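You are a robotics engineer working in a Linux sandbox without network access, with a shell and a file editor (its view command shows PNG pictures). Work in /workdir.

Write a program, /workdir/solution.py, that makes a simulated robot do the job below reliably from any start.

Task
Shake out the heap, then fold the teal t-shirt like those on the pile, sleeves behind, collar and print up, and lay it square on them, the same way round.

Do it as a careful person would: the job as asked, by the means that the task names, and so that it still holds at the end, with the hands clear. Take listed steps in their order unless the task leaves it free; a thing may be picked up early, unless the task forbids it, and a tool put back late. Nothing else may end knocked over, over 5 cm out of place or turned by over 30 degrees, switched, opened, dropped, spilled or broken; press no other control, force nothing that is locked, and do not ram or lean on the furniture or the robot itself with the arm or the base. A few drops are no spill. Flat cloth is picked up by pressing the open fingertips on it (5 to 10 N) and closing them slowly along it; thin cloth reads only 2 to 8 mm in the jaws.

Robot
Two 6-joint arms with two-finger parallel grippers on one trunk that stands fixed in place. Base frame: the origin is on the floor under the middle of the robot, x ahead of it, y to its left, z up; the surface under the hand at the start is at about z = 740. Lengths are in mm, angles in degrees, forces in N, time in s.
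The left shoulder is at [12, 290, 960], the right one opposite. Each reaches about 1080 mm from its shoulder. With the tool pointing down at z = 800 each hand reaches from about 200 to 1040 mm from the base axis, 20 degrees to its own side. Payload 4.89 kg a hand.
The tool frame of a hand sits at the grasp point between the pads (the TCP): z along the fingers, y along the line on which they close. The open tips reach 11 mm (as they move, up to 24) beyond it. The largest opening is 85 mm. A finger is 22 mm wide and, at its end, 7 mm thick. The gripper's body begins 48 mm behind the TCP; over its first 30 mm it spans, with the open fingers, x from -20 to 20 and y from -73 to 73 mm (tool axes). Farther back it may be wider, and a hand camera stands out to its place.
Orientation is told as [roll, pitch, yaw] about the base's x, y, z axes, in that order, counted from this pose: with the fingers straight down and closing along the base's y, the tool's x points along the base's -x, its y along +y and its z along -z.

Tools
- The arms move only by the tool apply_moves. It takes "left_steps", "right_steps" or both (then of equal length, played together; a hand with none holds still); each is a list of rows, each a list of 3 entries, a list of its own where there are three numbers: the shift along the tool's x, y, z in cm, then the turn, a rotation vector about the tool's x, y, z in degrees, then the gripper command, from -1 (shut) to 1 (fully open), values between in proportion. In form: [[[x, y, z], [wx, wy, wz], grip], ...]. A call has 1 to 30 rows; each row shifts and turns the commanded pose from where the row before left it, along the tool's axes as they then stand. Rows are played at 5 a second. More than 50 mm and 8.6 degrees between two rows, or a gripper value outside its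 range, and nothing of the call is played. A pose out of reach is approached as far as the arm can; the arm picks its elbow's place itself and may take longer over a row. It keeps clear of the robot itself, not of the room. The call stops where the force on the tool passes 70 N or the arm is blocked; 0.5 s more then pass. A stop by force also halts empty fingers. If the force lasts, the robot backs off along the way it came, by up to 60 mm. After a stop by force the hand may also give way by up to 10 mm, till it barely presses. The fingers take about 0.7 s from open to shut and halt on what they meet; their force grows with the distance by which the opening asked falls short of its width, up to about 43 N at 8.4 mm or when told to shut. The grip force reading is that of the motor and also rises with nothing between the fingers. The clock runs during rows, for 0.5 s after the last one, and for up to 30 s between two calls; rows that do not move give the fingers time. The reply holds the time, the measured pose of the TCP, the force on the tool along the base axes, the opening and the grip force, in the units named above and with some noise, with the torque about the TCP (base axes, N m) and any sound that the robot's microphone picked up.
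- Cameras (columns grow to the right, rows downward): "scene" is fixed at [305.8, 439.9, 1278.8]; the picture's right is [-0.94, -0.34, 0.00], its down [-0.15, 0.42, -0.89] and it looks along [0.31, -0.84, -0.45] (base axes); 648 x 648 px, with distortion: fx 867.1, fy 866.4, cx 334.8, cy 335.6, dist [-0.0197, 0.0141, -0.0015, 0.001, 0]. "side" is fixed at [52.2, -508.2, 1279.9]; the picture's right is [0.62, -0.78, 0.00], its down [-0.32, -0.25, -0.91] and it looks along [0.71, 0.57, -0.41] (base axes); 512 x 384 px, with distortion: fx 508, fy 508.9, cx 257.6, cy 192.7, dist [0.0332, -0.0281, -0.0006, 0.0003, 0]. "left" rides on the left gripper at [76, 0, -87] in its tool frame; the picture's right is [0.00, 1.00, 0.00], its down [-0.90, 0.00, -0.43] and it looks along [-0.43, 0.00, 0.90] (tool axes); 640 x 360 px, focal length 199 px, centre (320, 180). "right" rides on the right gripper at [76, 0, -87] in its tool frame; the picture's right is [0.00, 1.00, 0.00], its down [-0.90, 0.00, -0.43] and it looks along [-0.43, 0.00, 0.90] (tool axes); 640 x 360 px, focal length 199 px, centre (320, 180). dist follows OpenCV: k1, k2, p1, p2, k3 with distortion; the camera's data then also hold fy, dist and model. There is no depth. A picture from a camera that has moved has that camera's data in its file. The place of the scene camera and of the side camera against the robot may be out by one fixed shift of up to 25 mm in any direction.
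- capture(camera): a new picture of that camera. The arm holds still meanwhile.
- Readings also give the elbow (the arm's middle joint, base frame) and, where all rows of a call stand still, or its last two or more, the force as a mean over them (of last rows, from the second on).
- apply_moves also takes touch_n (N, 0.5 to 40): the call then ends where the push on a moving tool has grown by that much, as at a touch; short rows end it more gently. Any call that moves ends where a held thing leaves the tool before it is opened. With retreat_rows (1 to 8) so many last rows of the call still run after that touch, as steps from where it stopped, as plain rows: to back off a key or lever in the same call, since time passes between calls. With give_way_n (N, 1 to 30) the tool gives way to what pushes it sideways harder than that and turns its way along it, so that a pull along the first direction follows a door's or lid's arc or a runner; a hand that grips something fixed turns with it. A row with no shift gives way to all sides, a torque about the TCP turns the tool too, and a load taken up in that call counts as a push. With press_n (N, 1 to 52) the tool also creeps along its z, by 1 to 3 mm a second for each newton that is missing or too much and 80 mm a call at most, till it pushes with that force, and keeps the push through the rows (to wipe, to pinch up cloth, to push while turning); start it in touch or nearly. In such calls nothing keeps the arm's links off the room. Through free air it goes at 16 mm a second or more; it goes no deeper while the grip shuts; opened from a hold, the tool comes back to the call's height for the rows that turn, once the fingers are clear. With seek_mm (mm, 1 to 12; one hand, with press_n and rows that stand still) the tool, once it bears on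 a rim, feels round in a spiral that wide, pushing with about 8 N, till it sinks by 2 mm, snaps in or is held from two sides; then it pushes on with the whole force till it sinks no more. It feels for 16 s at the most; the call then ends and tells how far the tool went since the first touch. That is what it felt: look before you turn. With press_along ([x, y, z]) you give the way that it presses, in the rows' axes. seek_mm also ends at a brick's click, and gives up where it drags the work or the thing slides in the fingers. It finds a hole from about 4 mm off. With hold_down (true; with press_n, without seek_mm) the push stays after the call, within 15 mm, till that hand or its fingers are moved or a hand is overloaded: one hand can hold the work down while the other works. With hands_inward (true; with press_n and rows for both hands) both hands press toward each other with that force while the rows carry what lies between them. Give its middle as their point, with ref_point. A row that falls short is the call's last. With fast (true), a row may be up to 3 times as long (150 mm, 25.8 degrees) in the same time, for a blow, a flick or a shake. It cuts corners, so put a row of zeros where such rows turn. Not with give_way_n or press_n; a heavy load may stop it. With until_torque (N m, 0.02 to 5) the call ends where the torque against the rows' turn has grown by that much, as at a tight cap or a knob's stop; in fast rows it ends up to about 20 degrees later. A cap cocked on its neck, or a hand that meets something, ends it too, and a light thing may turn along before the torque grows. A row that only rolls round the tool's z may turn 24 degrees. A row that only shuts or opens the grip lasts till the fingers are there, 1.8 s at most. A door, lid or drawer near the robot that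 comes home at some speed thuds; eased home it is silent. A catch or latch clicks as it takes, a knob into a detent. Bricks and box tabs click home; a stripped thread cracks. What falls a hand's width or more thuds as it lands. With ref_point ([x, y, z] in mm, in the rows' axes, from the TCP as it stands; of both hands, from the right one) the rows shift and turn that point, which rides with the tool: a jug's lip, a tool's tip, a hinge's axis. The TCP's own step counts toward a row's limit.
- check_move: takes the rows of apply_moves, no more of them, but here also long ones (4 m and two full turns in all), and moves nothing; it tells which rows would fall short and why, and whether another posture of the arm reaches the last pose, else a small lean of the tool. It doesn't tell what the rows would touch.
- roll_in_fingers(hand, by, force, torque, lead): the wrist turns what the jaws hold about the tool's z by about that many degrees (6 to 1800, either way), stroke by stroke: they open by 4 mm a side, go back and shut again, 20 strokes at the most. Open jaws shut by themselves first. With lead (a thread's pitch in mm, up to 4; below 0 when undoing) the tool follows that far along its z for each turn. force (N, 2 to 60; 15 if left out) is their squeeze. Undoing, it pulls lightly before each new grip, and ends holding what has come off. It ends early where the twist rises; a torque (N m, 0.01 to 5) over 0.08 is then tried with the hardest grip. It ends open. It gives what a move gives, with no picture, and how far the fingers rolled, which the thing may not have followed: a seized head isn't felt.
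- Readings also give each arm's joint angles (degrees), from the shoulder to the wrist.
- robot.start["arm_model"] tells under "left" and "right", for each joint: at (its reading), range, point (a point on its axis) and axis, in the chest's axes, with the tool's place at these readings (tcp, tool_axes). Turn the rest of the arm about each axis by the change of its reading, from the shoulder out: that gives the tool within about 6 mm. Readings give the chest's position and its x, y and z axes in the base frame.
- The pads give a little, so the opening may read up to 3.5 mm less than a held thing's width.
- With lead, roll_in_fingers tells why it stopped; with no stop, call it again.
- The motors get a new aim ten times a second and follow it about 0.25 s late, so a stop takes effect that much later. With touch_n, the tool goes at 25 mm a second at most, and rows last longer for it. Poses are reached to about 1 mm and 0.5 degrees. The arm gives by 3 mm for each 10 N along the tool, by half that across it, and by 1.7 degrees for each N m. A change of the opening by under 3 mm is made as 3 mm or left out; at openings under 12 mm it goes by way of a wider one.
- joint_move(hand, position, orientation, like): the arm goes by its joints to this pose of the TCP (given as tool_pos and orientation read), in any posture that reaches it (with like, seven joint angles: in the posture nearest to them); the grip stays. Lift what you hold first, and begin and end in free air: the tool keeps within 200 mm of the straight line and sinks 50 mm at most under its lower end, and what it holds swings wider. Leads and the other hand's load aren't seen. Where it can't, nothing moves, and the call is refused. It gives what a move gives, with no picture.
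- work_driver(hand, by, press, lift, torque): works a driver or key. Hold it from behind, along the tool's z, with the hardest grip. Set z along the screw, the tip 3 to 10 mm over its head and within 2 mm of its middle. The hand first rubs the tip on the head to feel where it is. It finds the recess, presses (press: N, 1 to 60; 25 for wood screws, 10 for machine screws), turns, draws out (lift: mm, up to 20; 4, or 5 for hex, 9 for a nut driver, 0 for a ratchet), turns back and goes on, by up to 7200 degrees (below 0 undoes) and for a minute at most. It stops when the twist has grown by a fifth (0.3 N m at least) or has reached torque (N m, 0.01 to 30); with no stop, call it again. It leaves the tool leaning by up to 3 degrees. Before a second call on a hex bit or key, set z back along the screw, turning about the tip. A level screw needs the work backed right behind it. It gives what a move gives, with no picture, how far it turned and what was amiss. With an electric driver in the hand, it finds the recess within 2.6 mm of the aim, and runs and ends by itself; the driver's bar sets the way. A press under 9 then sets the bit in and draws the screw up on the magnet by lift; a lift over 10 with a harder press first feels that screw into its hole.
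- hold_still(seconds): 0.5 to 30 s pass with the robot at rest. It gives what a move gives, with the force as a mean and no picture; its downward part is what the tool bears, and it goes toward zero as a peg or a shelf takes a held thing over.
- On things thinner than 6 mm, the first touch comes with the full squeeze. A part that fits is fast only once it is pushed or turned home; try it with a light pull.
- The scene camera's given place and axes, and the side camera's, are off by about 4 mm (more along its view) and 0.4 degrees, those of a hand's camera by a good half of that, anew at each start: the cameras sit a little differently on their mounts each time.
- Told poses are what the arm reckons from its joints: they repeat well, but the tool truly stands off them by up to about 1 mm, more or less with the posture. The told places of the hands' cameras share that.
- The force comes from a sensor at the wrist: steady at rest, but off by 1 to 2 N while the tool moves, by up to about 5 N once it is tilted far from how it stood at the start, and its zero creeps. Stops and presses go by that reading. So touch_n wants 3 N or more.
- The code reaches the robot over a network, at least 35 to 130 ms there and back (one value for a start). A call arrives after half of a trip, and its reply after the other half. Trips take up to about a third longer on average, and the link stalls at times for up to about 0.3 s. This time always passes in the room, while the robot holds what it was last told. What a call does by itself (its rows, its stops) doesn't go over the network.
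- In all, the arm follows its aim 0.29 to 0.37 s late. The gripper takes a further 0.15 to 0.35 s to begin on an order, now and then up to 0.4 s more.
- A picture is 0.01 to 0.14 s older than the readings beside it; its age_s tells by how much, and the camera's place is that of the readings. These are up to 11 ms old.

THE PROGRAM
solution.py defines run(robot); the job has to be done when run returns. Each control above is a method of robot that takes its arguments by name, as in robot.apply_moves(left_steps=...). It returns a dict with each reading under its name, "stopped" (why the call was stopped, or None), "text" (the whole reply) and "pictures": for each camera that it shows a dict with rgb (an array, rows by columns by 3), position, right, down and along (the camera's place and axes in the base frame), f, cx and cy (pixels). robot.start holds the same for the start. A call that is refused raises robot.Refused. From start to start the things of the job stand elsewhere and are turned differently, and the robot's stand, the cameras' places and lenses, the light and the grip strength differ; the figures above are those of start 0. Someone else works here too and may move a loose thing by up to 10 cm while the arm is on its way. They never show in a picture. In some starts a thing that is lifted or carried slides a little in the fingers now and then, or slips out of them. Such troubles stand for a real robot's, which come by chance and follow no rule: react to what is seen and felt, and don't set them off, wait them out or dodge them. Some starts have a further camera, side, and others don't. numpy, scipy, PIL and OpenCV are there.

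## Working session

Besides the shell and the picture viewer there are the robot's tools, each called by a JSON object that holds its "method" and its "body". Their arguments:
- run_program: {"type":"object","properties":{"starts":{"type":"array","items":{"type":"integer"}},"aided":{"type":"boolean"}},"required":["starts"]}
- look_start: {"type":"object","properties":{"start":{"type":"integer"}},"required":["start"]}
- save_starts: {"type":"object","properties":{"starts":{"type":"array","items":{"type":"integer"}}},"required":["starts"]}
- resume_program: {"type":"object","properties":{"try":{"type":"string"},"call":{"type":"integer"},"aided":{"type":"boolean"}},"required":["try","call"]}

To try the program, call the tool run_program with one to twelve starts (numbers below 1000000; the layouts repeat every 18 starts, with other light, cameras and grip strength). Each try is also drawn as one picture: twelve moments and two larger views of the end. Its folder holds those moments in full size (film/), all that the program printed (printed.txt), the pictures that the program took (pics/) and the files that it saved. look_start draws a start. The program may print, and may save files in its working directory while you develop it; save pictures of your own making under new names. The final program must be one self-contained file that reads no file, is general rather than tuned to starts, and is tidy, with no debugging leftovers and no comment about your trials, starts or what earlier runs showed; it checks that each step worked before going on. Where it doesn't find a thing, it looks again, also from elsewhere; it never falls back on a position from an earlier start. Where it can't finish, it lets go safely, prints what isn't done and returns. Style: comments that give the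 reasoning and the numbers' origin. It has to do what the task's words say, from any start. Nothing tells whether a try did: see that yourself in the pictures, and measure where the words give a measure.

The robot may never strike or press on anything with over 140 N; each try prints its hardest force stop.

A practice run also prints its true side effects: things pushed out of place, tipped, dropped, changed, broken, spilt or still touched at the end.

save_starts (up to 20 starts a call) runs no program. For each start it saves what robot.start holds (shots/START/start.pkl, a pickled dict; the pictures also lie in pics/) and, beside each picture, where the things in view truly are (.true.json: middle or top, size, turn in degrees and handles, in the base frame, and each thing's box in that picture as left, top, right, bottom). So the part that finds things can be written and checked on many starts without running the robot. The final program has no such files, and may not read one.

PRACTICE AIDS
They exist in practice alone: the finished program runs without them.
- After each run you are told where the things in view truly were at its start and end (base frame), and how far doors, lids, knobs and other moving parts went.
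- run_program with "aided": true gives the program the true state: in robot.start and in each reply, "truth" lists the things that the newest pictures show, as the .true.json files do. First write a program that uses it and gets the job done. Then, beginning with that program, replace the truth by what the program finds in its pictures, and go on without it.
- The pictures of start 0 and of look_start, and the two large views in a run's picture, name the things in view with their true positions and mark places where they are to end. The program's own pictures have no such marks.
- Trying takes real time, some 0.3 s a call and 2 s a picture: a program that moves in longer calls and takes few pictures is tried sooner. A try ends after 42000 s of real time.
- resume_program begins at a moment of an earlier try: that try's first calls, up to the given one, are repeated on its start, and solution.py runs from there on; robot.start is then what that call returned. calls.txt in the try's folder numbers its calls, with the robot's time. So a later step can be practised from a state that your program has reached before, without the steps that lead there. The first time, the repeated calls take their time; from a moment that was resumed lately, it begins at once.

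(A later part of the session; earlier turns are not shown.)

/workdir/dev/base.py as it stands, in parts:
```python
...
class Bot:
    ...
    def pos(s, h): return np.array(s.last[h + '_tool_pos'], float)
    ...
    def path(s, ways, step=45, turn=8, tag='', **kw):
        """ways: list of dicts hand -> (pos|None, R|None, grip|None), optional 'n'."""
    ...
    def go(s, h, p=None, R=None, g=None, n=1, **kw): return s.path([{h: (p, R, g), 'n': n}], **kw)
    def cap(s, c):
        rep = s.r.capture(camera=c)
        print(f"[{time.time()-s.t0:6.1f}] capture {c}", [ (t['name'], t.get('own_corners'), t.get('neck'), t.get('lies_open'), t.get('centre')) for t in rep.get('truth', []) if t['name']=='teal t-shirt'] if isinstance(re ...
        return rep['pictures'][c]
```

View /workdir/view/ortho0.png

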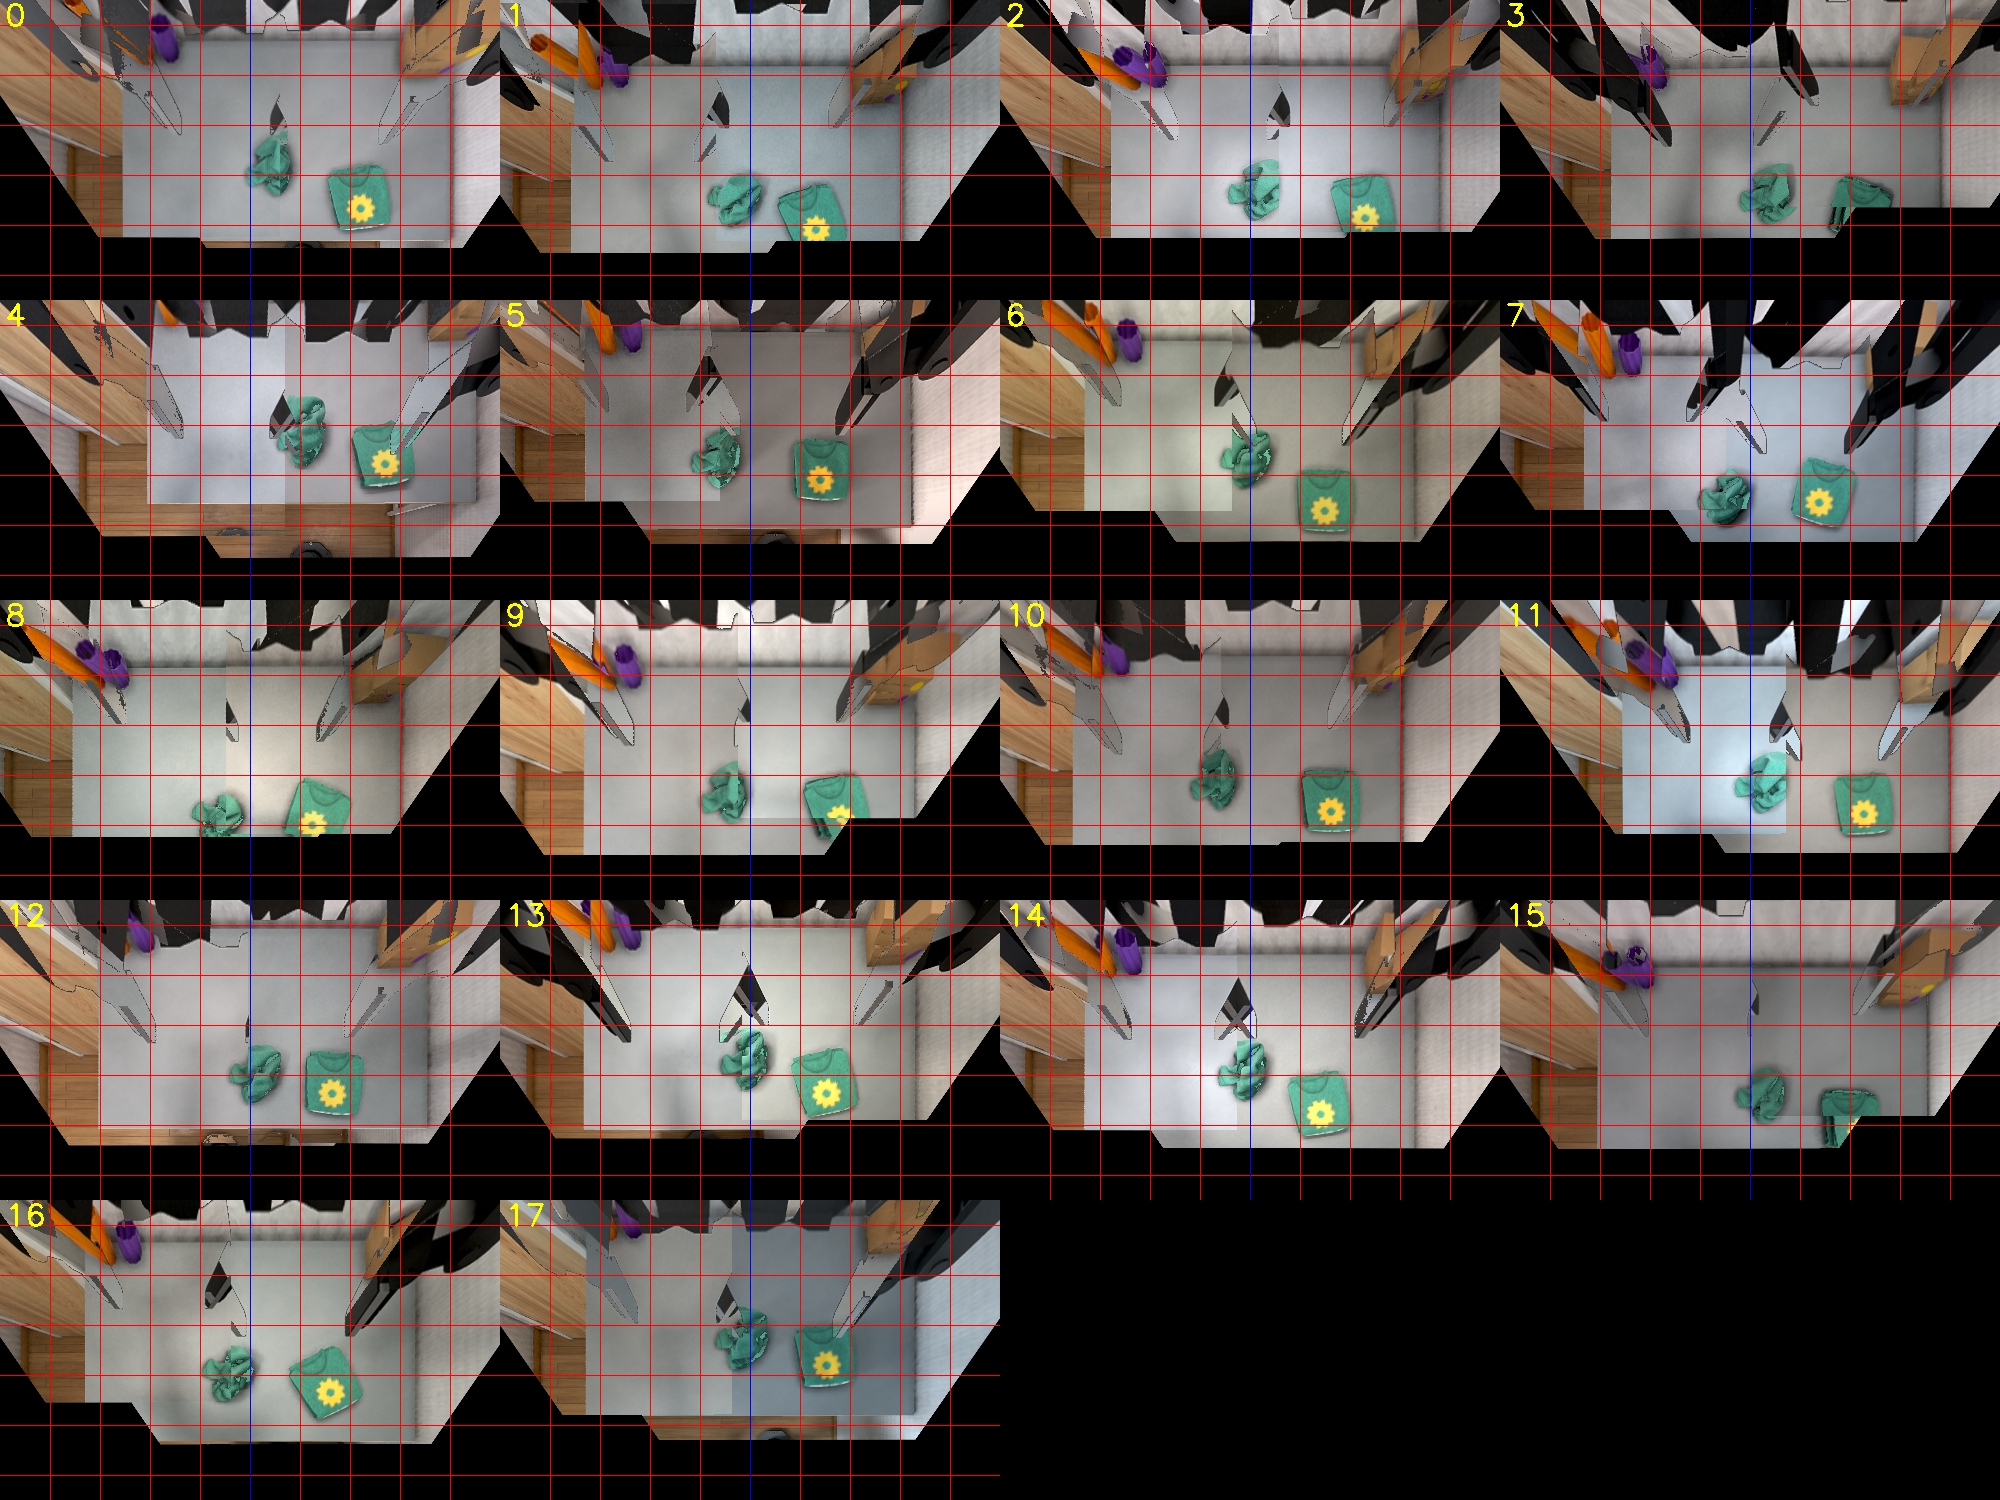

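{"method": "run_program", "body": {"starts": [0], "aided": true}}

```text
start 0: the program ran to its end; ended at 18 s after 13 calls; force stops 0; side effects: club tee is still touched; picture: runs/002_start0/film.png
truly, at the start (base frame, mm): teal t-shirt middle [637.0, -92.0, 775.0], its own corners (two of the hem, then the upper outer ends) [[684.0, -138.0, 741.0], [620.0, -110.0, 741.0], [603.0, 9.0, 741.0], [662.0, -54.0, 741.0]], the middle of its top edge [651.0, -69.0, 816.0], 17% lying open; folded teal t-shirt middle [505.0, -430.0, 771.0], turned -80.0 degrees; folded teal t-shirt middle [517.0, -418.0, 750.0], turned -83.0 degrees
truly, at the end (base frame, mm): teal t-shirt middle [601.0, -58.0, 1284.0], its own corners (two of the hem, then the upper outer ends) [[633.0, -57.0, 1104.0], [590.0, -73.0, 1192.0], [567.0, -10.0, 1222.0], [612.0, -30.0, 1246.0]], the middle of its top edge [618.0, -44.0, 1346.0], 12% lying open
nger_force', 'right_joint angles', 'right_elbow', "left joints allow a turn about the tool's z of", "right joints allow a turn about the tool's z of", 'chest position', 'chest axes', 'truth', 'pictures']
[   1.6] capture left [('teal t-shirt', [[684.0, -138.0, 741.0], [620.0, -110.0, 741.0], [603.0, 9.0, 741.0], [662.0, -54.0, 741.0]], [651.0, -69.0, 816.0], 0.17, [637.0, -92.0, 775.0])]
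[   2.0] capture right [('teal t-shirt', [[684.0, -138.0, 741.0], [620.0, -110.0, 741.0], [603.0, 9.0, 741.0], [662.0, -54.0, 741.0]], [651.0, -69.0, 816.0], 0.17, [637.0, -92.0, 775.0])]
[   3.5] t=4.3  stop=None pics=[]
      left [599.1, 250.3, 1199.8] [0.1, 14.9, -0.1] [-0.1, 0.0, 0.0] 85.1 0.0
      right [639.3, -90.3, 899.9] [0.1, 0.2, 0.0] [-0.1, -0.3, 0.5] 85.1 0.1
[   3.9] capture right [('teal t-shirt', [[684.0, -138.0, 741.0], [620.0, -110.0, 741.0], [603.0, 9.0, 741.0], [662.0, -54.0, 741.0]], [651.0, -69.0, 816.0], 0.17, [637.0, -92.0, 775.0])]
[  18.1] t=6.2  stop=None pics=[]
      left [599.2, 250.2, 1199.8] [0.1, 14.9, -0.1] [0.2, -0.3, 0.0] 85.1 0.1
      right [640.4, -90.6, 790.0] [-0.3, 0.0, 0.0] [-0.3, -0.1, 0.9] 85.1 1.0
[ 139.1] t=11.2  stop=None pics=[]
      left [599.3, 250.2, 1199.7] [0.1, 14.9, -0.1] [0.2, -0.2, 0.1] 85.1 0.0
      right [640.4, -90.1, 789.7] [-0.5, 0.0, -0.1] [0.0, 0.5, 2.2] 15.4 37.5
[ 217.1] t=14.5  stop=None pics=[]
      left [599.9, 250.5, 1200.4] [0.1, 14.9, 0.0] [-0.1, -0.2, 0.2] 85.1 0.0
      right [599.4, -55.3, 1334.6] [0.0, -0.2, -0.1] [0.0, -0.2, -0.6] 15.4 37.3
[ 263.0] t=17.5  stop=None pics=[]
      left [499.6, 399.9, 1049.2] [-80.0, 0.2, 0.1] [1.3, -0.6, -0.1] 85.1 0.0
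      right [599.9, -55.0, 1334.1] [-0.1, -0.2, -0.1] [0.0, -0.2, -0.8] 15.4 36.2
[ 264.7] capture left [('teal t-shirt', [[634.0, -57.0, 1103.0], [590.0, -73.0, 1192.0], [568.0, -9.0, 1222.0], [612.0, -30.0, 1245.0]], [618.0, -44.0, 1346.0], 0.12, [601.0, -58.0, 1284.0])]
[ 266.8] capture scene [('teal t-shirt', [[634.0, -57.0, 1103.0], [590.0, -73.0, 1192.0], [567.0, -11.0, 1222.0], [612.0, -30.0, 1246.0]], [618.0, -44.0, 1346.0], 0.12, [600.0, -58.0, 1284.0])]
[ 268.7] capture side [('teal t-shirt', [[634.0, -57.0, 1103.0], [590.0, -73.0, 1192.0], [567.0, -10.0, 1222.0], [612.0, -30.0, 1246.0]], [618.0, -44.0, 1346.0], 0.12, [601.0, -58.0, 1284.0])]
[ 270.3] capture right [('teal t-shirt', [[634.0, -56.0, 1104.0], [590.0, -73.0, 1192.0], [568.0, -10.0, 1222.0], [612.0, -30.0, 1246.0]], [618.0, -44.0, 1346.0], 0.13, [601.0, -58.0, 1284.0])]
```

```bash
cd /workdir; ls -R runs/002_start0; cat runs/002_start0/calls.txt; head -c 3500 runs/002_start0/printed.txt
```

```text
runs/002_start0:
calls.txt
film
film.png
pics
printed.txt
solution.py

runs/002_start0/film:
00_0s.png
01_0s.png
02_6s.png
03_6s.png
04_6s.png
05_15s.png
06_15s.png
07_18s.png
08_18s.png
09_18s.png
10_18s.png
11_18s.png

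runs/002_start0/pics:
000_left.json
000_left.png
000_right.json
000_right.png
000_scene.json
000_scene.png
000_side.json
000_side.png
002_left.json
002_left.png
003_right.json
003_right.png
005_right.json
005_right.png
012_left.json
012_left.png
013_scene.json
013_scene.png
014_side.json
014_side.png
015_right.json
015_right.png
1 1.7 s apply_moves
2 1.8 s capture
3 1.9 s capture
4 4.3 s apply_moves
5 4.3 s capture
6 6.2 s apply_moves
7 11.2 s apply_moves
8 14.5 s apply_moves
9 17.5 s apply_moves
10 17.6 s capture
11 17.7 s capture
12 17.8 s capture
13 17.9 s capture
[{'name': 'teal t-shirt', 'centre': [637.0, -92.0, 775.0], 'corners': [[520.0, -113.0, 743.0], [720.0, -149.0, 799.0], [726.0, -54.0, 770.0], [571.0, 12.0, 745.0]], 'top_z': 842.0, 'own_corners': [[684.0, -138.0, 741.0], [620.0, -110.0, 741.0], [603.0, 9.0, 741.0], [662.0, -54.0, 741.0]], 'lies_open': 0.17, 'neck': [651.0, -69.0, 816.0]}, {'name': 'folded teal t-shirt', 'centre': [505.0, -430.0, 771.0], 'size': [215.0, 244.0, 21.0], 'yaw': -80.0, 'tilt': 0, 'foot_top_z': [761.0, 781.0]}, {'name': 'folded teal t-shirt', 'centre': [517.0, -418.0, 750.0], 'size': [215.0, 244.0, 21.0], 'yaw': -83.0, 'tilt': 0, 'foot_top_z': [738.0, 762.0]}]
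[   1.1] t=1.7  stop=None pics=[]
      left [599.5, 251.2, 1200.5] [-0.1, 14.8, -0.1] [0.2, 0.0, 0.0] 85.1 0.0
      right [600.0, -249.2, 1200.8] [0.0, 14.9, 0.1] [-0.9, -0.2, 0.2] 85.1 0.1
t: 1.7
left_tool_pos: [599.5, 251.2, 1200.5]
left_orientation: [-0.1, 14.8, -0.1]
left_wrist_force: [0.2, 0.0, 0.0]
left_torque: [-0.01, 0.01, 0.01]
left_opening: 85.1
left_finger_force: 0.0
left_joint angles: [3.3, 18.3, 0.0, 57.5, 61.0, 89.1, 3.1]
left_elbow: [193.0, 404.8, 1364.1]
right_tool_pos: [600.0, -249.2, 1200.8]
right_orientation: [0.0, 14.9, 0.1]
right_wrist_force: [-0.9, -0.2, 0.2]
right_torque: [0.04, -0.12, -0.01]
right_opening: 85.1
right_finger_force: 0.1
right_joint angles: [3.5, 18.6, 0.0, 57.1, 60.7, 89.1, 3.3]
right_elbow: [194.8, -405.1, 1362.9]
left joints allow a turn about the tool's z of: [170.0, -170.0]
right joints allow a turn about the tool's z of: [170.0, -170.0]
chest position: [-0.2, 0.3, 959.8]
chest axes: [[1.0, 0.0002, 0.0], [-0.0002, 1.0, 0.0], [0.0, 0.0, 1.0]]
['stopped', 'text', 't', 'left_tool_pos', 'left_orientation', 'left_wrist_force', 'left_torque', 'left_opening', 'left_finger_force', 'left_joint angles', 'left_elbow', 'right_tool_pos', 'right_orientation', 'right_wrist_force', 'right_torque', 'right_opening', 'right_finger_force', 'right_joint angles', 'right_elbow', "left joints allow a turn about the tool's z of", "right joints allow a turn about the tool's z of", 'chest position', 'chest axes', 'truth', 'pictures']
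[   1.6] capture left [('teal t-shirt', [[684.0, -138.0, 741.0], [620.0, -110.0, 741.0], [603.0, 9.0, 741.0], [662.0, -54.0, 741.0]], [651.0, -69.0, 816.0], 0.17, [637.0, -92.0, 775.0])]
[   2.0] capture right [('teal t-shirt', [[684.0, -138.0, 741.0], [620.0, -110.0, 741.0], [603.0, 9.0, 741.0], [662.0, -54.0, 741.0]], [651.0, -69.0, 816.0], 0.17, [637.0, -92.0, 775.0])]
[   3.5] t=4.3  stop=None pics=[]
      left [599.1, 250.3, 1199.8] [0.1, 14.9, -0.1] [-0.1, 0.0, 0.0] 85.1 0.0
      right [639.3, -90.3, 899.9] [0.1, 0.2, 0.0] [-0.1, -0.3, 0.5] 85.1 0.1
[   3.9] capture right [('teal t-shirt', [[684.0, -138.0, 741.0], [620.0, -110.0, 741.0], [603.0, 9.0, 741.0], [662.0, -54.0, 741.0]], [651.0, -69.0, 816.0], 0.17, [637.0, -92.0, 775.0])]
[  18.1] t=6.2  stop=None pics=[]
      left [599.2, 250.2, 1199.8] [0.1, 14.9, -0.1] [0.2, -0.3, 0.0] 85.1 0.1
      right [640.4, -90.6, 790.0] [-0.3, 0.0, 0.0] [-0.3, -0.1, 0.9] 85.1 1.0
[ 139.1] t=11.2  stop=None pics=[]
      left [599.3, 250.2, 1199.7] [0.1, 14.9, -0.1] [0.2, -0.2, 0.1] 85.1 0.0
      right [640.4, -90.1, 789.7] [-0.5, 0.0, -0.1] [0.0, 0.5, 2.2] 15.4 37.5
[ 217.1] t=14.5  stop=None pics=[]
      left [599.9, 250.5, 1200.4] [0.1, 14.9, 0.0] [-0.1, -0.2, 0.2] 85.1 0.0
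      right [599.4, -55.3, 1334.6] [0.0, -0.2, -0.1] [0.0, -0.2, -0.6] 15.4 37.3
[ 263.0] t=17.5  stop=None pics=[]
      left [499.6
```

View /workdir/runs/002_start0/film.png

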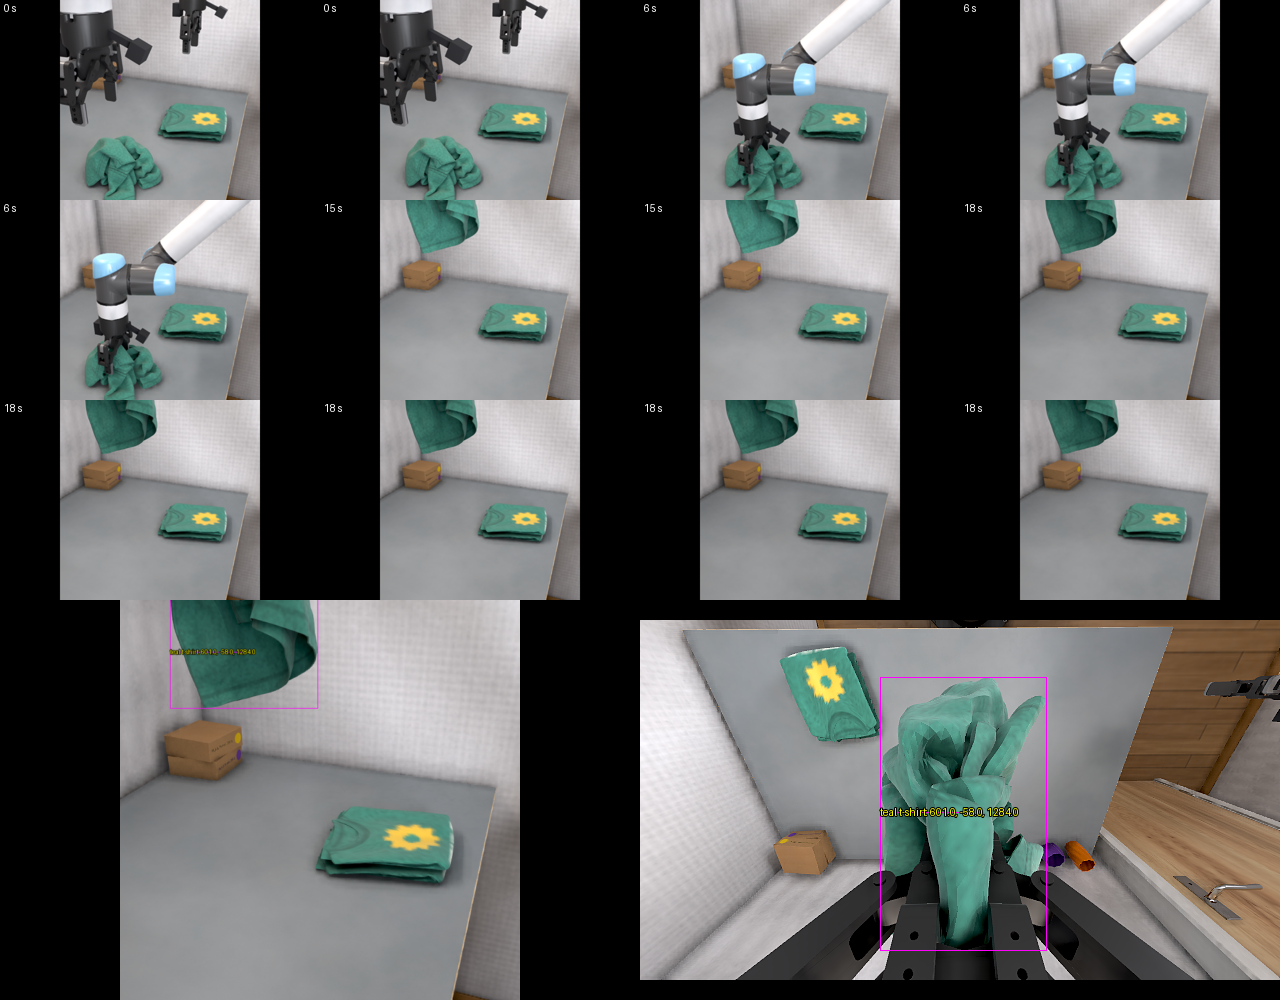

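```bash
cd /workdir; cat > dev/m.py <<'E'
import sys, cv2, numpy as np, os
# usage: m.py out cols height files...
out,cols,H=sys.argv[1],int(sys.argv[2]),int(sys.argv[3]); ims=[]
for f in sys.argv[4:]:
    im=cv2.imread(f); im=cv2.resize(im,(int(im.shape[1]*H/im.shape[0]),H),interpolation=cv2.INTER_AREA if H<im.shape[0] else cv2.INTER_CUBIC)
    cv2.putText(im,os.path.basename(f)[:-4],(3,14),0,0.45,(0,0,255),1); ims.append(im)
rows=[np.hstack(ims[i:i+cols]) for i in range(0,len(ims),cols)]
W=max(r.shape[1] for r in rows)
cv2.imwrite('/workdir/view/'+out+'.png',np.vstack([np.pad(r,((0,0),(0,W-r.shape[1]),(0,0))) for r in rows]))
E
cd runs/002_start0/pics; python3 /workdir/dev/m.py a 2 450 002_left.png 003_right.png 005_right.png 012_left.png
```

```text
(no output)
```

View /workdir/view/a.png

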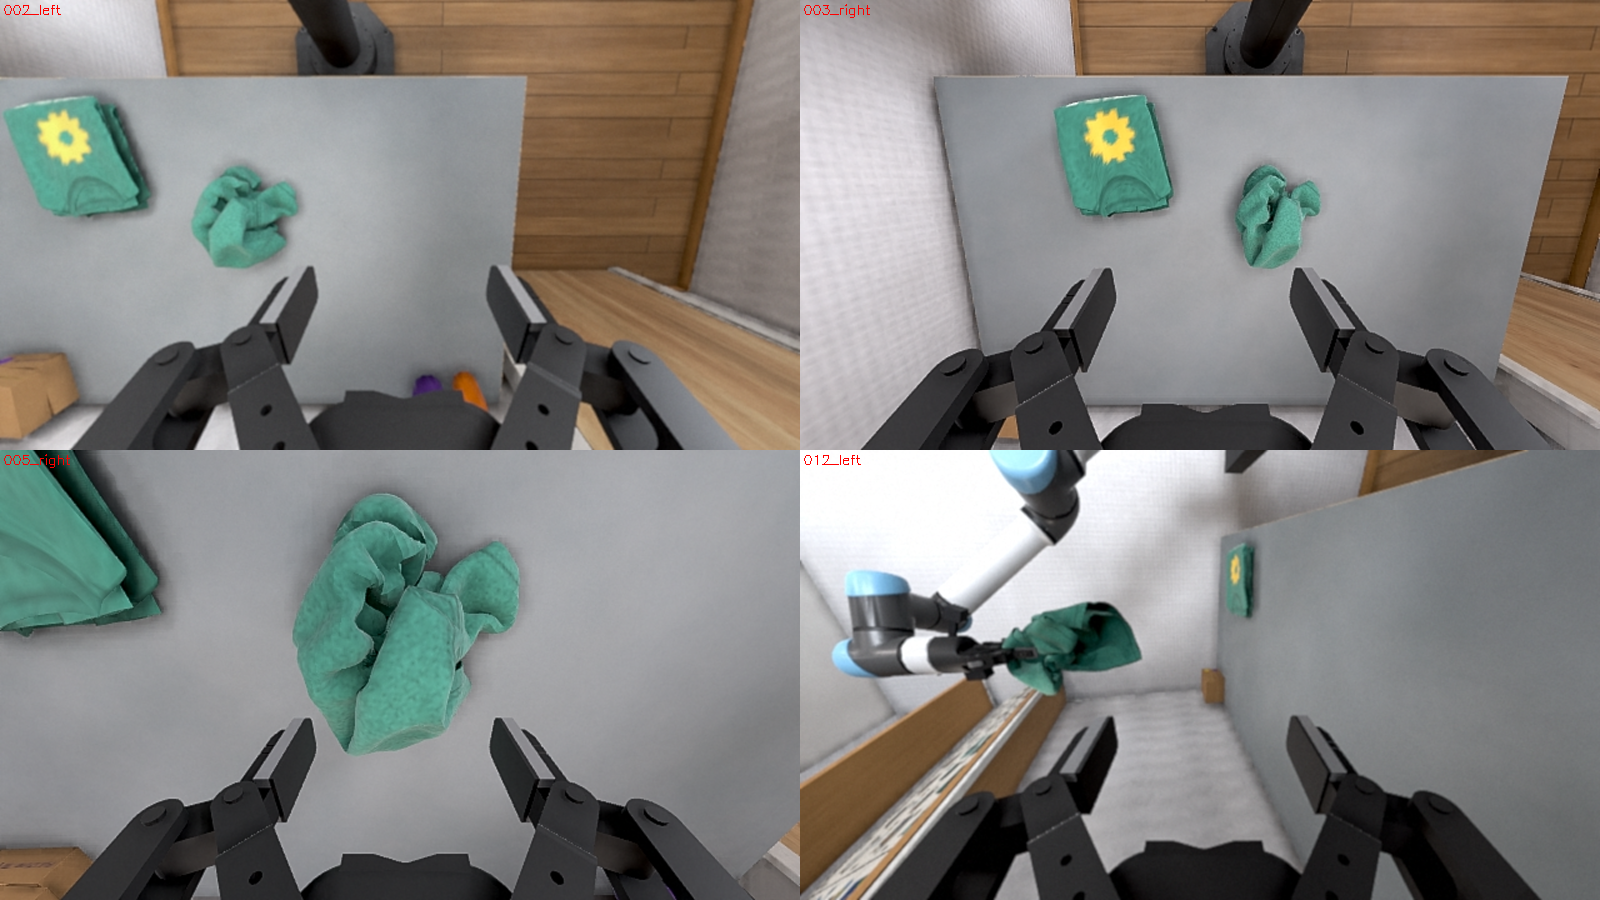

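```bash
cd /workdir; cat > dev/kin.py <<'E'
import numpy as np
from scipy.spatial.transform import Rotation as Rot
DOWN = np.diag([-1.0, 1.0, -1.0])
def ori(roll=0, pitch=0, yaw=0):
    return Rot.from_euler('xyz', [roll, pitch, yaw], degrees=True).as_matrix() @ DOWN
def stretch(h, p, R):
    """shoulder-wrist distance (max 817), and joint-5 angle away from 90"""
    sg = 1 if h == 'left' else -1
    a = R[:, 2]; W = np.array(p, float) - 242 * a - [60, sg * 420, 960]
    r = np.hypot(W[0], W[1]); 
    th = np.arctan2(W[1], W[0]) + sg * np.arcsin(min(1, 134 / r))
    e = np.array([np.cos(th), np.sin(th), 0]); n = np.array([-np.sin(th), np.cos(th), 0])
    ax = np.cross(a, n); s5 = np.linalg.norm(ax); ax /= s5
    P = W - 100 * ax
    return np.hypot(P @ e, P[2]), np.degrees(np.arcsin(a @ n))
if __name__ == '__main__':
    print(stretch('right', [599.4, -55.3, 1334.6], ori()))
    print(stretch('left', [552.0, 96.6, 1065.9], ori()))
    for pit in (0,-30,-60,-90):
        print(pit,[ [int(stretch('left',[x,y,z],ori(0,pit,0))[0]) for z in (1300,1400,1500,1600)] for x,y in ((600,0),(600,200),(750,200),(500,200))])
    for p in ([780,-420,790],[780,-310,790],[560,-420,790]):
        print(p,[int(stretch('left',p,ori(0,pit,-48))[0]) for pit in (0,-30,-45,-60,-80)])
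E
python3 dev/kin.py
cat > dev/e2.py <<'E'
def ext(w): return 11 + np.sqrt(57.15**2 - (w/2 - 4.9)**2) - 43.0
def gw(w): return w / 42.5 - 1
def shirt(robot, b):
    return [t for t in robot.start['truth'] if t['name'] == 'teal t-shirt'][0]
def run(robot):
    b = Bot(robot); T = shirt(robot, b)
    c = np.array(T['centre']); oc = np.array(T['own_corners']); neck = np.array(T['neck'])
    k = int(round(c[0]))
    d = oc[2] - c; d[2] = 0; d /= np.linalg.norm(d); ang = np.degrees(np.arctan2(d[1], d[0]))
    print('dir', ang)
    if k in (637, 601):
        # sleeve
        p = oc[2] - d * (22 if k == 637 else 15); yaw = ang - 90 if k == 601 else ang - 180
        b.path([{'left': ([p[0], p[1], 900], ori(0, 0, yaw), gw(50)), 'right': ([500, -450, 1150], ori(0, 0, 0))}])
        b.cap('left')
        b.go('left', [p[0], p[1], 772])
        b.go('left', [p[0], p[1], 752], touch_n=5)
        b.go('left', g=-1, press_n=6)
    else:
        u = np.array([d[1], -d[0], 0])
        p = neck + (0 if k == 658 else 25) * u - (0 if k == 658 else 25) * d
        b.path([{'left': ([p[0], p[1], 920], ori(0, 0, ang - 110), gw(60)), 'right': ([500, -450, 1150], ori(0, 0, 0))}])
        b.cap('left')
        b.go('left', [p[0], p[1], 828 if k == 658 else 842])
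        b.go('left', g=-1)
    b.path([{'left': ([p[0], p[1], 1100], ori(0, -20, -20)), 'right': ([500, -450, 1150], ori(60, 0, 0))}, {'left': ([620, 100, 1480], ori(0, -70, -20)), 'right': ([560, -330, 1150], ori(90, 0, 0)@Rot.from_euler('z',0).as_matrix())}])
    b.cap('right'); b.cap('scene'); b.cap('side'); b.cap('left')
    P = b.pos('left')
    b.path([{'left': (P + [0, 0, -110],)}, {'left': (P,)}, {'left': (P + [0, 0, -110],)}, {'left': (P,)}, {'left': (P,), 'n': 2}], step=120, fast=True)
    b.cap('right')
    b.path([{'left': ([700, -100, 1400], ori(0, -50, -20)), 'right': ([550, -300, 1250], ori(0, 15, 0))}, {'left': ([700, 400, 820], ori(0, 0, 0)), 'right': ([620, -50, 1200], ori(0, 15, 0))}])
    b.cap('right'); b.cap('left'); b.cap('scene'); b.cap('side')
E
cat dev/base.py dev/e2.py > solution.py
```

```text
(np.float64(817.7783115967526), np.float64(0.0))
(np.float64(587.4231998895816), np.float64(0.0))
0 [[815, 889, 968, 1050], [746, 826, 911, 998], [844, 916, 992, 1073], [691, 777, 866, 957]]
-30 [[702, 777, 857, 941], [620, 703, 790, 880], [713, 786, 865, 947], [571, 661, 753, 847]]
-60 [[595, 663, 739, 820], [494, 574, 659, 748], [593, 661, 736, 816], [444, 531, 622, 715]]
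-90 [[552, 602, 663, 734], [420, 484, 559, 640], [537, 588, 651, 723], [356, 430, 513, 601]]
[780, -420, 790] [1000, 889, 857, 847, 870]
[780, -310, 790] [919, 807, 775, 766, 791]
[560, -420, 790] [871, 762, 731, 724, 750]
```

{"method": "run_program", "body": {"starts": [0,12,13,14], "aided": true}}

```text
start 0: the program ran to its end; ended at 21 s after 17 calls; force stops 0; side effects: club tee is still touched; picture: runs/003_start0/film.png
truly, at the start (base frame, mm): teal t-shirt middle [637.0, -92.0, 775.0], its own corners (two of the hem, then the upper outer ends) [[684.0, -138.0, 741.0], [620.0, -110.0, 741.0], [603.0, 9.0, 741.0], [662.0, -54.0, 741.0]], the middle of its top edge [651.0, -69.0, 816.0], 17% lying open; folded teal t-shirt middle [505.0, -430.0, 771.0], turned -80.0 degrees; folded teal t-shirt middle [517.0, -418.0, 750.0], turned -83.0 degrees
truly, at the end (base frame, mm): teal t-shirt middle [721.0, 198.0, 763.0], its own corners (two of the hem, then the upper outer ends) [[713.0, -9.0, 742.0], [751.0, 171.0, 742.0], [675.0, 402.0, 793.0], [759.0, 17.0, 757.0]], the middle of its top edge [654.0, 255.0, 753.0], 29% lying open; spiral vase middle [1068.0, 415.0, 797.0], turned 90.0 degrees; spiral vase middle [1083.0, 320.0, 775.0], turned 90.0 degrees
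9.9] [0.0, 0.1, 0.0] [-0.2, 0.2, -0.2] 85.1 0.1
[ 134.0] t=7.6  stop=None pics=[]
      left [609.6, -11.6, 768.5] [0.0, -0.3, -71.5] [-0.5, -1.2, 6.0] 4.5 42.8
      right [499.8, -449.7, 1149.9] [0.0, 0.1, 0.0] [-0.3, 0.2, 0.1] 85.1 0.0
[ 250.1] t=11.8  stop=None pics=[]
      left [621.1, 97.3, 1478.4] [1.3, -69.7, -21.2] [0.4, -1.2, -0.7] 4.5 42.9
      right [560.4, -329.6, 1149.7] [89.7, 0.1, 0.3] [-2.3, 1.4, 2.2] 85.1 0.0
[ 253.2] capture right [('teal t-shirt', [[649.0, 54.0, 980.0], [676.0, 187.0, 1153.0], [634.0, 93.0, 1444.0], [676.0, 45.0, 1061.0]], [603.0, 44.0, 1325.0], 0.09, [657.0, 87.0, 1248.0])]
[ 256.3] capture scene [('teal t-shirt', [[647.0, 43.0, 980.0], [675.0, 176.0, 1149.0], [634.0, 93.0, 1444.0], [676.0, 37.0, 1062.0]], [603.0, 40.0, 1325.0], 0.09, [656.0, 81.0, 1248.0])]
[ 259.8] capture side [('teal t-shirt', [[644.0, 31.0, 981.0], [679.0, 166.0, 1147.0], [634.0, 93.0, 1444.0], [675.0, 29.0, 1063.0]], [603.0, 35.0, 1326.0], 0.09, [657.0, 75.0, 1248.0])]
[ 266.1] capture left [('teal t-shirt', [[644.0, 29.0, 981.0], [692.0, 161.0, 1147.0], [634.0, 93.0, 1444.0], [675.0, 22.0, 1064.0]], [601.0, 35.0, 1327.0], 0.09, [660.0, 73.0, 1248.0])]
[ 314.0] t=14.3  stop=None pics=[]
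      left [620.6, 97.2, 1477.9] [0.4, -69.9, -20.2] [0.4, -1.4, -0.9] 4.5 43.0
      right [560.2, -329.7, 1149.7] [89.7, 0.1, 0.3] [-1.7, 1.8, 2.0] 85.1 0.1
[ 316.3] capture right [('teal t-shirt', [[645.0, 45.0, 975.0], [676.0, 164.0, 1144.0], [634.0, 93.0, 1443.0], [677.0, 38.0, 1058.0]], [601.0, 42.0, 1322.0], 0.08, [657.0, 81.0, 1245.0])]
[ 484.6] t=21.1  stop=None pics=[]
      left [700.8, 401.1, 820.3] [-0.2, -0.2, -0.2] [-0.1, -0.4, 0.4] 4.5 42.4
      right [620.5, -49.6, 1201.6] [0.4, 14.7, 0.0] [-0.5, -0.2, 0.2] 85.1 0.1
[ 487.3] capture right [('teal t-shirt', [[713.0, -9.0, 742.0], [751.0, 171.0, 742.0], [675.0, 402.0, 793.0], [759.0, 17.0, 757.0]], [654.0, 255.0, 753.0], 0.29, [721.0, 198.0, 763.0])]
[ 489.9] capture left [('teal t-shirt', [[713.0, -9.0, 742.0], [751.0, 171.0, 742.0], [675.0, 402.0, 793.0], [759.0, 17.0, 757.0]], [654.0, 255.0, 753.0], 0.29, [721.0, 198.0, 763.0])]
[ 492.8] capture scene [('teal t-shirt', [[713.0, -9.0, 742.0], [751.0, 171.0, 742.0], [675.0, 401.0, 793.0], [759.0, 17.0, 757.0]], [654.0, 255.0, 753.0], 0.29, [721.0, 198.0, 763.0])]
[ 495.7] capture side [('teal t-shirt', [[713.0, -9.0, 742.0], [751.0, 171.0, 742.0], [675.0, 402.0, 793.0], [759.0, 17.0, 757.0]], [654.0, 255.0, 753.0], 0.29, [721.0, 198.0, 763.0])]

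start 12: the program ran to its end; ended at 19 s after 17 calls; force stops 0; side effects: club tee is still touched; picture: runs/003_start12/film.png
truly, at the start (base frame, mm): teal t-shirt middle [601.0, -35.0, 775.0], its own corners (two of the hem, then the upper outer ends) [[617.0, -98.0, 741.0], [578.0, -41.0, 741.0], [625.0, 68.0, 741.0], [642.0, -16.0, 741.0]], the middle of its top edge [625.0, -22.0, 816.0], 17% lying open; folded teal t-shirt middle [563.0, -320.0, 771.0], turned -93.0 degrees; folded teal t-shirt middle [572.0, -320.0, 750.0], turned -96.0 degrees
truly, at the end (base frame, mm): teal t-shirt middle [687.0, 195.0, 762.0], its own corners (two of the hem, then the upper outer ends) [[653.0, -25.0, 742.0], [722.0, 192.0, 742.0], [698.0, 401.0, 791.0], [700.0, 32.0, 759.0]], the middle of its top edge [746.0, 200.0, 771.0], 33% lying open; spiral vase middle [1118.0, 515.0, 797.0], turned 90.0 degrees; spiral vase middle [1133.0, 420.0, 775.0], turned 90.0 degrees
.1, 768.0] [0.0, 0.0, -13.3] [-0.2, 0.6, 6.8] 5.1 20.5
      right [499.9, -449.2, 1150.5] [0.0, 0.0, 0.0] [0.2, -0.3, 0.2] 85.1 0.2
[ 235.3] t=10.7  stop=stopped in row 8 (right hand): the arm was blocked (forearm on something outside); the commanded pose is now the measured one pics=[]
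      left [620.8, 53.5, 1008.9] [-0.4, -15.1, -17.9] [-0.3, -0.4, 0.0] 5.1 19.9
      right [500.0, -436.1, 1150.4] [43.3, 0.0, 0.1] [0.7, -1.3, 0.2] 85.1 0.1
[ 236.9] capture right [('teal t-shirt', [[618.0, -97.0, 742.0], [583.0, -17.0, 742.0], [626.0, 52.0, 981.0], [628.0, 13.0, 741.0]], [674.0, 71.0, 803.0], 0.19, [610.0, -2.0, 807.0])]
[ 238.7] capture scene [('teal t-shirt', [[618.0, -97.0, 742.0], [583.0, -17.0, 742.0], [626.0, 52.0, 981.0], [628.0, 13.0, 741.0]], [675.0, 72.0, 803.0], 0.19, [610.0, -2.0, 807.0])]
[ 240.4] capture side [('teal t-shirt', [[618.0, -97.0, 742.0], [583.0, -17.0, 742.0], [626.0, 52.0, 981.0], [628.0, 13.0, 741.0]], [676.0, 73.0, 804.0], 0.19, [610.0, -2.0, 807.0])]
[ 242.0] capture left [('teal t-shirt', [[618.0, -97.0, 742.0], [583.0, -17.0, 742.0], [626.0, 52.0, 981.0], [628.0, 13.0, 741.0]], [677.0, 73.0, 804.0], 0.19, [610.0, -2.0, 807.0])]
[ 288.2] t=12.8  stop=None pics=[]
      left [620.3, 53.8, 1009.4] [-0.4, -15.1, -17.9] [-0.2, -0.6, -0.4] 5.1 20.1
      right [499.7, -435.7, 1150.5] [43.3, 0.0, 0.1] [0.6, -1.0, 0.2] 85.1 0.0
[ 290.2] capture right [('teal t-shirt', [[618.0, -97.0, 742.0], [583.0, -17.0, 742.0], [625.0, 53.0, 982.0], [628.0, 13.0, 741.0]], [678.0, 73.0, 804.0], 0.19, [609.0, -1.0, 807.0])]
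[ 464.9] t=19.2  stop=None pics=[]
      left [700.0, 399.9, 819.4] [0.2, 0.2, 0.1] [0.0, -0.5, -0.4] 5.1 20.2
      right [621.0, -50.2, 1199.5] [0.0, 14.9, -0.2] [0.4, -0.4, -0.3] 85.1 0.1
[ 467.0] capture right [('teal t-shirt', [[653.0, -25.0, 742.0], [722.0, 192.0, 742.0], [698.0, 401.0, 791.0], [700.0, 32.0, 759.0]], [746.0, 200.0, 771.0], 0.33, [687.0, 195.0, 762.0])]
[ 468.7] capture left [('teal t-shirt', [[653.0, -25.0, 742.0], [722.0, 192.0, 742.0], [698.0, 401.0, 791.0], [700.0, 32.0, 759.0]], [746.0, 200.0, 771.0], 0.33, [687.0, 195.0, 762.0])]
[ 470.9] capture scene [('teal t-shirt', [[653.0, -25.0, 742.0], [722.0, 192.0, 742.0], [698.0, 401.0, 791.0], [700.0, 32.0, 759.0]], [746.0, 200.0, 771.0], 0.33, [687.0, 195.0, 762.0])]
[ 473.1] capture side [('teal t-shirt', [[653.0, -25.0, 742.0], [722.0, 192.0, 742.0], [698.0, 401.0, 791.0], [700.0, 32.0, 759.0]], [746.0, 200.0, 771.0], 0.33, [687.0, 195.0, 762.0])]

start 13: the program ran to its end; ended at 19 s after 16 calls; force stops 0; side effects: club tee is still touched; picture: runs/003_start13/film.png
truly, at the start (base frame, mm): teal t-shirt middle [658.0, 4.0, 775.0], its own corners (two of the hem, then the upper outer ends) [[688.0, -54.0, 741.0], [636.0, -7.0, 741.0], [657.0, 110.0, 741.0], [693.0, 32.0, 741.0]], the middle of its top edge [678.0, 23.0, 816.0], 17% lying open; folded teal t-shirt middle [570.0, -289.0, 771.0], turned -74.0 degrees; folded teal t-shirt middle [579.0, -276.0, 750.0], turned -77.0 degrees
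truly, at the end (base frame, mm): teal t-shirt middle [733.0, 242.0, 759.0], its own corners (two of the hem, then the upper outer ends) [[782.0, 8.0, 742.0], [760.0, 47.0, 742.0], [626.0, 262.0, 741.0], [707.0, 283.0, 741.0]], the middle of its top edge [709.0, 404.0, 786.0], 35% lying open
 left [677.2, 22.0, 828.1] [0.1, 0.0, -19.2] [-0.4, 1.3, 0.9] 3.5 40.3
      right [498.8, -450.2, 1149.8] [0.0, 0.0, 0.0] [0.0, 0.4, 0.3] 85.3 0.1
[ 187.7] t=10.0  stop=stopped in row 6 (right hand): the arm was blocked (forearm on something outside); the commanded pose is now the measured one pics=[]
      left [678.6, 22.7, 952.3] [-0.1, -8.9, -19.6] [-0.2, 0.7, -0.3] 3.5 40.0
      right [500.0, -447.7, 1148.6] [26.5, -0.1, 0.2] [1.4, -0.3, 0.5] 85.3 0.1
[ 189.6] capture right [('teal t-shirt', [[688.0, -54.0, 741.0], [636.0, -7.0, 741.0], [625.0, 96.0, 744.0], [708.0, 44.0, 741.0]], [689.0, 24.0, 922.0], 0.15, [664.0, 11.0, 799.0])]
[ 192.2] capture scene [('teal t-shirt', [[688.0, -54.0, 741.0], [636.0, -7.0, 741.0], [625.0, 96.0, 744.0], [708.0, 44.0, 741.0]], [689.0, 24.0, 922.0], 0.15, [664.0, 10.0, 799.0])]
[ 194.6] capture side [('teal t-shirt', [[688.0, -54.0, 741.0], [636.0, -7.0, 741.0], [625.0, 96.0, 744.0], [708.0, 44.0, 741.0]], [690.0, 24.0, 921.0], 0.15, [665.0, 10.0, 798.0])]
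[ 196.8] capture left [('teal t-shirt', [[688.0, -54.0, 741.0], [636.0, -7.0, 741.0], [625.0, 96.0, 744.0], [708.0, 44.0, 741.0]], [690.0, 24.0, 920.0], 0.15, [665.0, 10.0, 798.0])]
[ 234.9] t=12.3  stop=None pics=[]
      left [677.8, 22.0, 951.3] [-0.1, -8.9, -19.6] [-0.1, 0.0, -1.2] 3.5 39.8
      right [498.5, -447.9, 1149.6] [26.4, -0.1, 0.2] [0.7, -0.4, 0.7] 85.3 0.0
[ 235.9] capture right [('teal t-shirt', [[688.0, -54.0, 741.0], [636.0, -7.0, 741.0], [626.0, 102.0, 743.0], [707.0, 45.0, 741.0]], [689.0, 24.0, 920.0], 0.16, [665.0, 11.0, 797.0])]
[ 367.9] t=19.0  stop=None pics=[]
      left [700.8, 400.4, 819.1] [-0.1, -0.2, -0.1] [0.2, 0.0, -0.1] 3.5 39.9
      right [619.6, -49.8, 1200.8] [0.2, 15.0, 0.3] [0.4, -0.7, 0.3] 85.3 0.0
[ 370.2] capture right [('teal t-shirt', [[782.0, 8.0, 742.0], [760.0, 47.0, 742.0], [626.0, 262.0, 741.0], [707.0, 283.0, 741.0]], [709.0, 404.0, 786.0], 0.35, [733.0, 242.0, 759.0])]
[ 372.4] capture left [('teal t-shirt', [[782.0, 8.0, 742.0], [760.0, 47.0, 742.0], [626.0, 262.0, 741.0], [707.0, 283.0, 741.0]], [709.0, 404.0, 786.0], 0.35, [733.0, 242.0, 759.0])]
[ 374.7] capture scene [('teal t-shirt', [[782.0, 8.0, 742.0], [760.0, 47.0, 742.0], [626.0, 262.0, 741.0], [707.0, 283.0, 741.0]], [709.0, 404.0, 786.0], 0.35, [733.0, 242.0, 759.0])]
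[ 376.7] capture side [('teal t-shirt', [[782.0, 8.0, 742.0], [760.0, 47.0, 742.0], [626.0, 262.0, 741.0], [707.0, 283.0, 741.0]], [709.0, 404.0, 786.0], 0.35, [733.0, 242.0, 759.0])]

start 14: the program ran to its end; ended at 21 s after 16 calls; force stops 0; side effects: club tee is still touched; picture: runs/003_start14/film.png
truly, at the start (base frame, mm): teal t-shirt middle [616.0, 13.0, 775.0], its own corners (two of the hem, then the upper outer ends) [[646.0, -45.0, 741.0], [594.0, 2.0, 741.0], [617.0, 119.0, 741.0], [652.0, 40.0, 741.0]], the middle of its top edge [636.0, 31.0, 816.0], 17% lying open; folded teal t-shirt middle [486.0, -269.0, 771.0], turned -77.0 degrees; folded teal t-shirt middle [496.0, -256.0, 750.0], turned -80.0 degrees
truly, at the end (base frame, mm): teal t-shirt middle [705.0, 244.0, 764.0], its own corners (two of the hem, then the upper outer ends) [[769.0, 43.0, 742.0], [746.0, 99.0, 742.0], [646.0, 288.0, 741.0], [712.0, 256.0, 741.0]], the middle of its top edge [673.0, 414.0, 782.0], 29% lying open; spiral vase middle [1018.0, 565.0, 797.0], turned 90.0 degrees
    left [660.2, 4.3, 840.9] [0.0, 0.1, -20.7] [-0.2, -0.2, -0.1] 4.1 34.3
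      right [500.2, -449.3, 1149.8] [0.0, 0.1, 0.0] [0.6, 0.3, 0.2] 85.2 0.0
[ 174.9] t=10.0  stop=stopped in row 6 (right hand): the arm was blocked (forearm on something outside); the commanded pose is now the measured one pics=[]
      left [660.7, 5.7, 958.7] [0.4, -8.9, -20.2] [-0.9, -0.6, 0.3] 4.1 35.5
      right [499.1, -447.7, 1149.9] [26.5, -0.2, 0.1] [0.9, 0.0, -0.6] 85.2 0.2
[ 179.9] capture right [('teal t-shirt', [[646.0, -46.0, 741.0], [595.0, 2.0, 741.0], [609.0, 93.0, 753.0], [657.0, 42.0, 741.0]], [647.0, 29.0, 918.0], 0.14, [619.0, 10.0, 802.0])]
[ 186.3] capture scene [('teal t-shirt', [[646.0, -46.0, 741.0], [594.0, 2.0, 741.0], [611.0, 92.0, 753.0], [657.0, 42.0, 741.0]], [647.0, 29.0, 918.0], 0.14, [619.0, 10.0, 802.0])]
[ 191.2] capture side [('teal t-shirt', [[646.0, -46.0, 741.0], [595.0, 2.0, 741.0], [612.0, 91.0, 753.0], [657.0, 42.0, 741.0]], [647.0, 29.0, 918.0], 0.14, [620.0, 10.0, 802.0])]
[ 194.7] capture left [('teal t-shirt', [[646.0, -46.0, 741.0], [595.0, 2.0, 741.0], [612.0, 92.0, 753.0], [657.0, 42.0, 741.0]], [647.0, 29.0, 918.0], 0.14, [619.0, 10.0, 802.0])]
[ 241.6] t=12.9  stop=None pics=[]
      left [660.6, 5.9, 957.9] [0.1, -9.0, -20.2] [-0.2, -1.0, -1.0] 4.1 34.8
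      right [499.1, -447.9, 1149.7] [26.5, -0.2, 0.1] [1.0, -0.6, -0.4] 85.2 0.1
[ 244.2] capture right [('teal t-shirt', [[646.0, -46.0, 741.0], [595.0, 2.0, 741.0], [613.0, 91.0, 752.0], [659.0, 43.0, 741.0]], [647.0, 29.0, 916.0], 0.15, [621.0, 10.0, 801.0])]
[ 415.5] t=20.5  stop=None pics=[]
      left [700.5, 398.6, 819.4] [-0.1, 0.2, -0.1] [-0.4, -1.2, -0.4] 4.1 34.7
      right [620.0, -52.1, 1199.8] [0.2, 14.8, 0.1] [0.3, 0.3, 0.5] 85.2 0.1
[ 420.8] capture right [('teal t-shirt', [[769.0, 43.0, 742.0], [746.0, 99.0, 742.0], [646.0, 288.0, 741.0], [712.0, 256.0, 741.0]], [673.0, 414.0, 782.0], 0.29, [705.0, 244.0, 764.0])]
[ 426.4] capture left [('teal t-shirt', [[769.0, 43.0, 742.0], [746.0, 99.0, 742.0], [646.0, 288.0, 741.0], [712.0, 256.0, 741.0]], [673.0, 414.0, 782.0], 0.29, [705.0, 244.0, 764.0])]
[ 431.9] capture scene [('teal t-shirt', [[769.0, 43.0, 742.0], [746.0, 99.0, 742.0], [646.0, 288.0, 741.0], [712.0, 256.0, 741.0]], [673.0, 414.0, 782.0], 0.29, [705.0, 244.0, 764.0])]
[ 436.5] capture side [('teal t-shirt', [[769.0, 43.0, 742.0], [746.0, 99.0, 742.0], [646.0, 288.0, 741.0], [712.0, 256.0, 741.0]], [673.0, 414.0, 782.0], 0.29, [705.0, 244.0, 764.0])]
```

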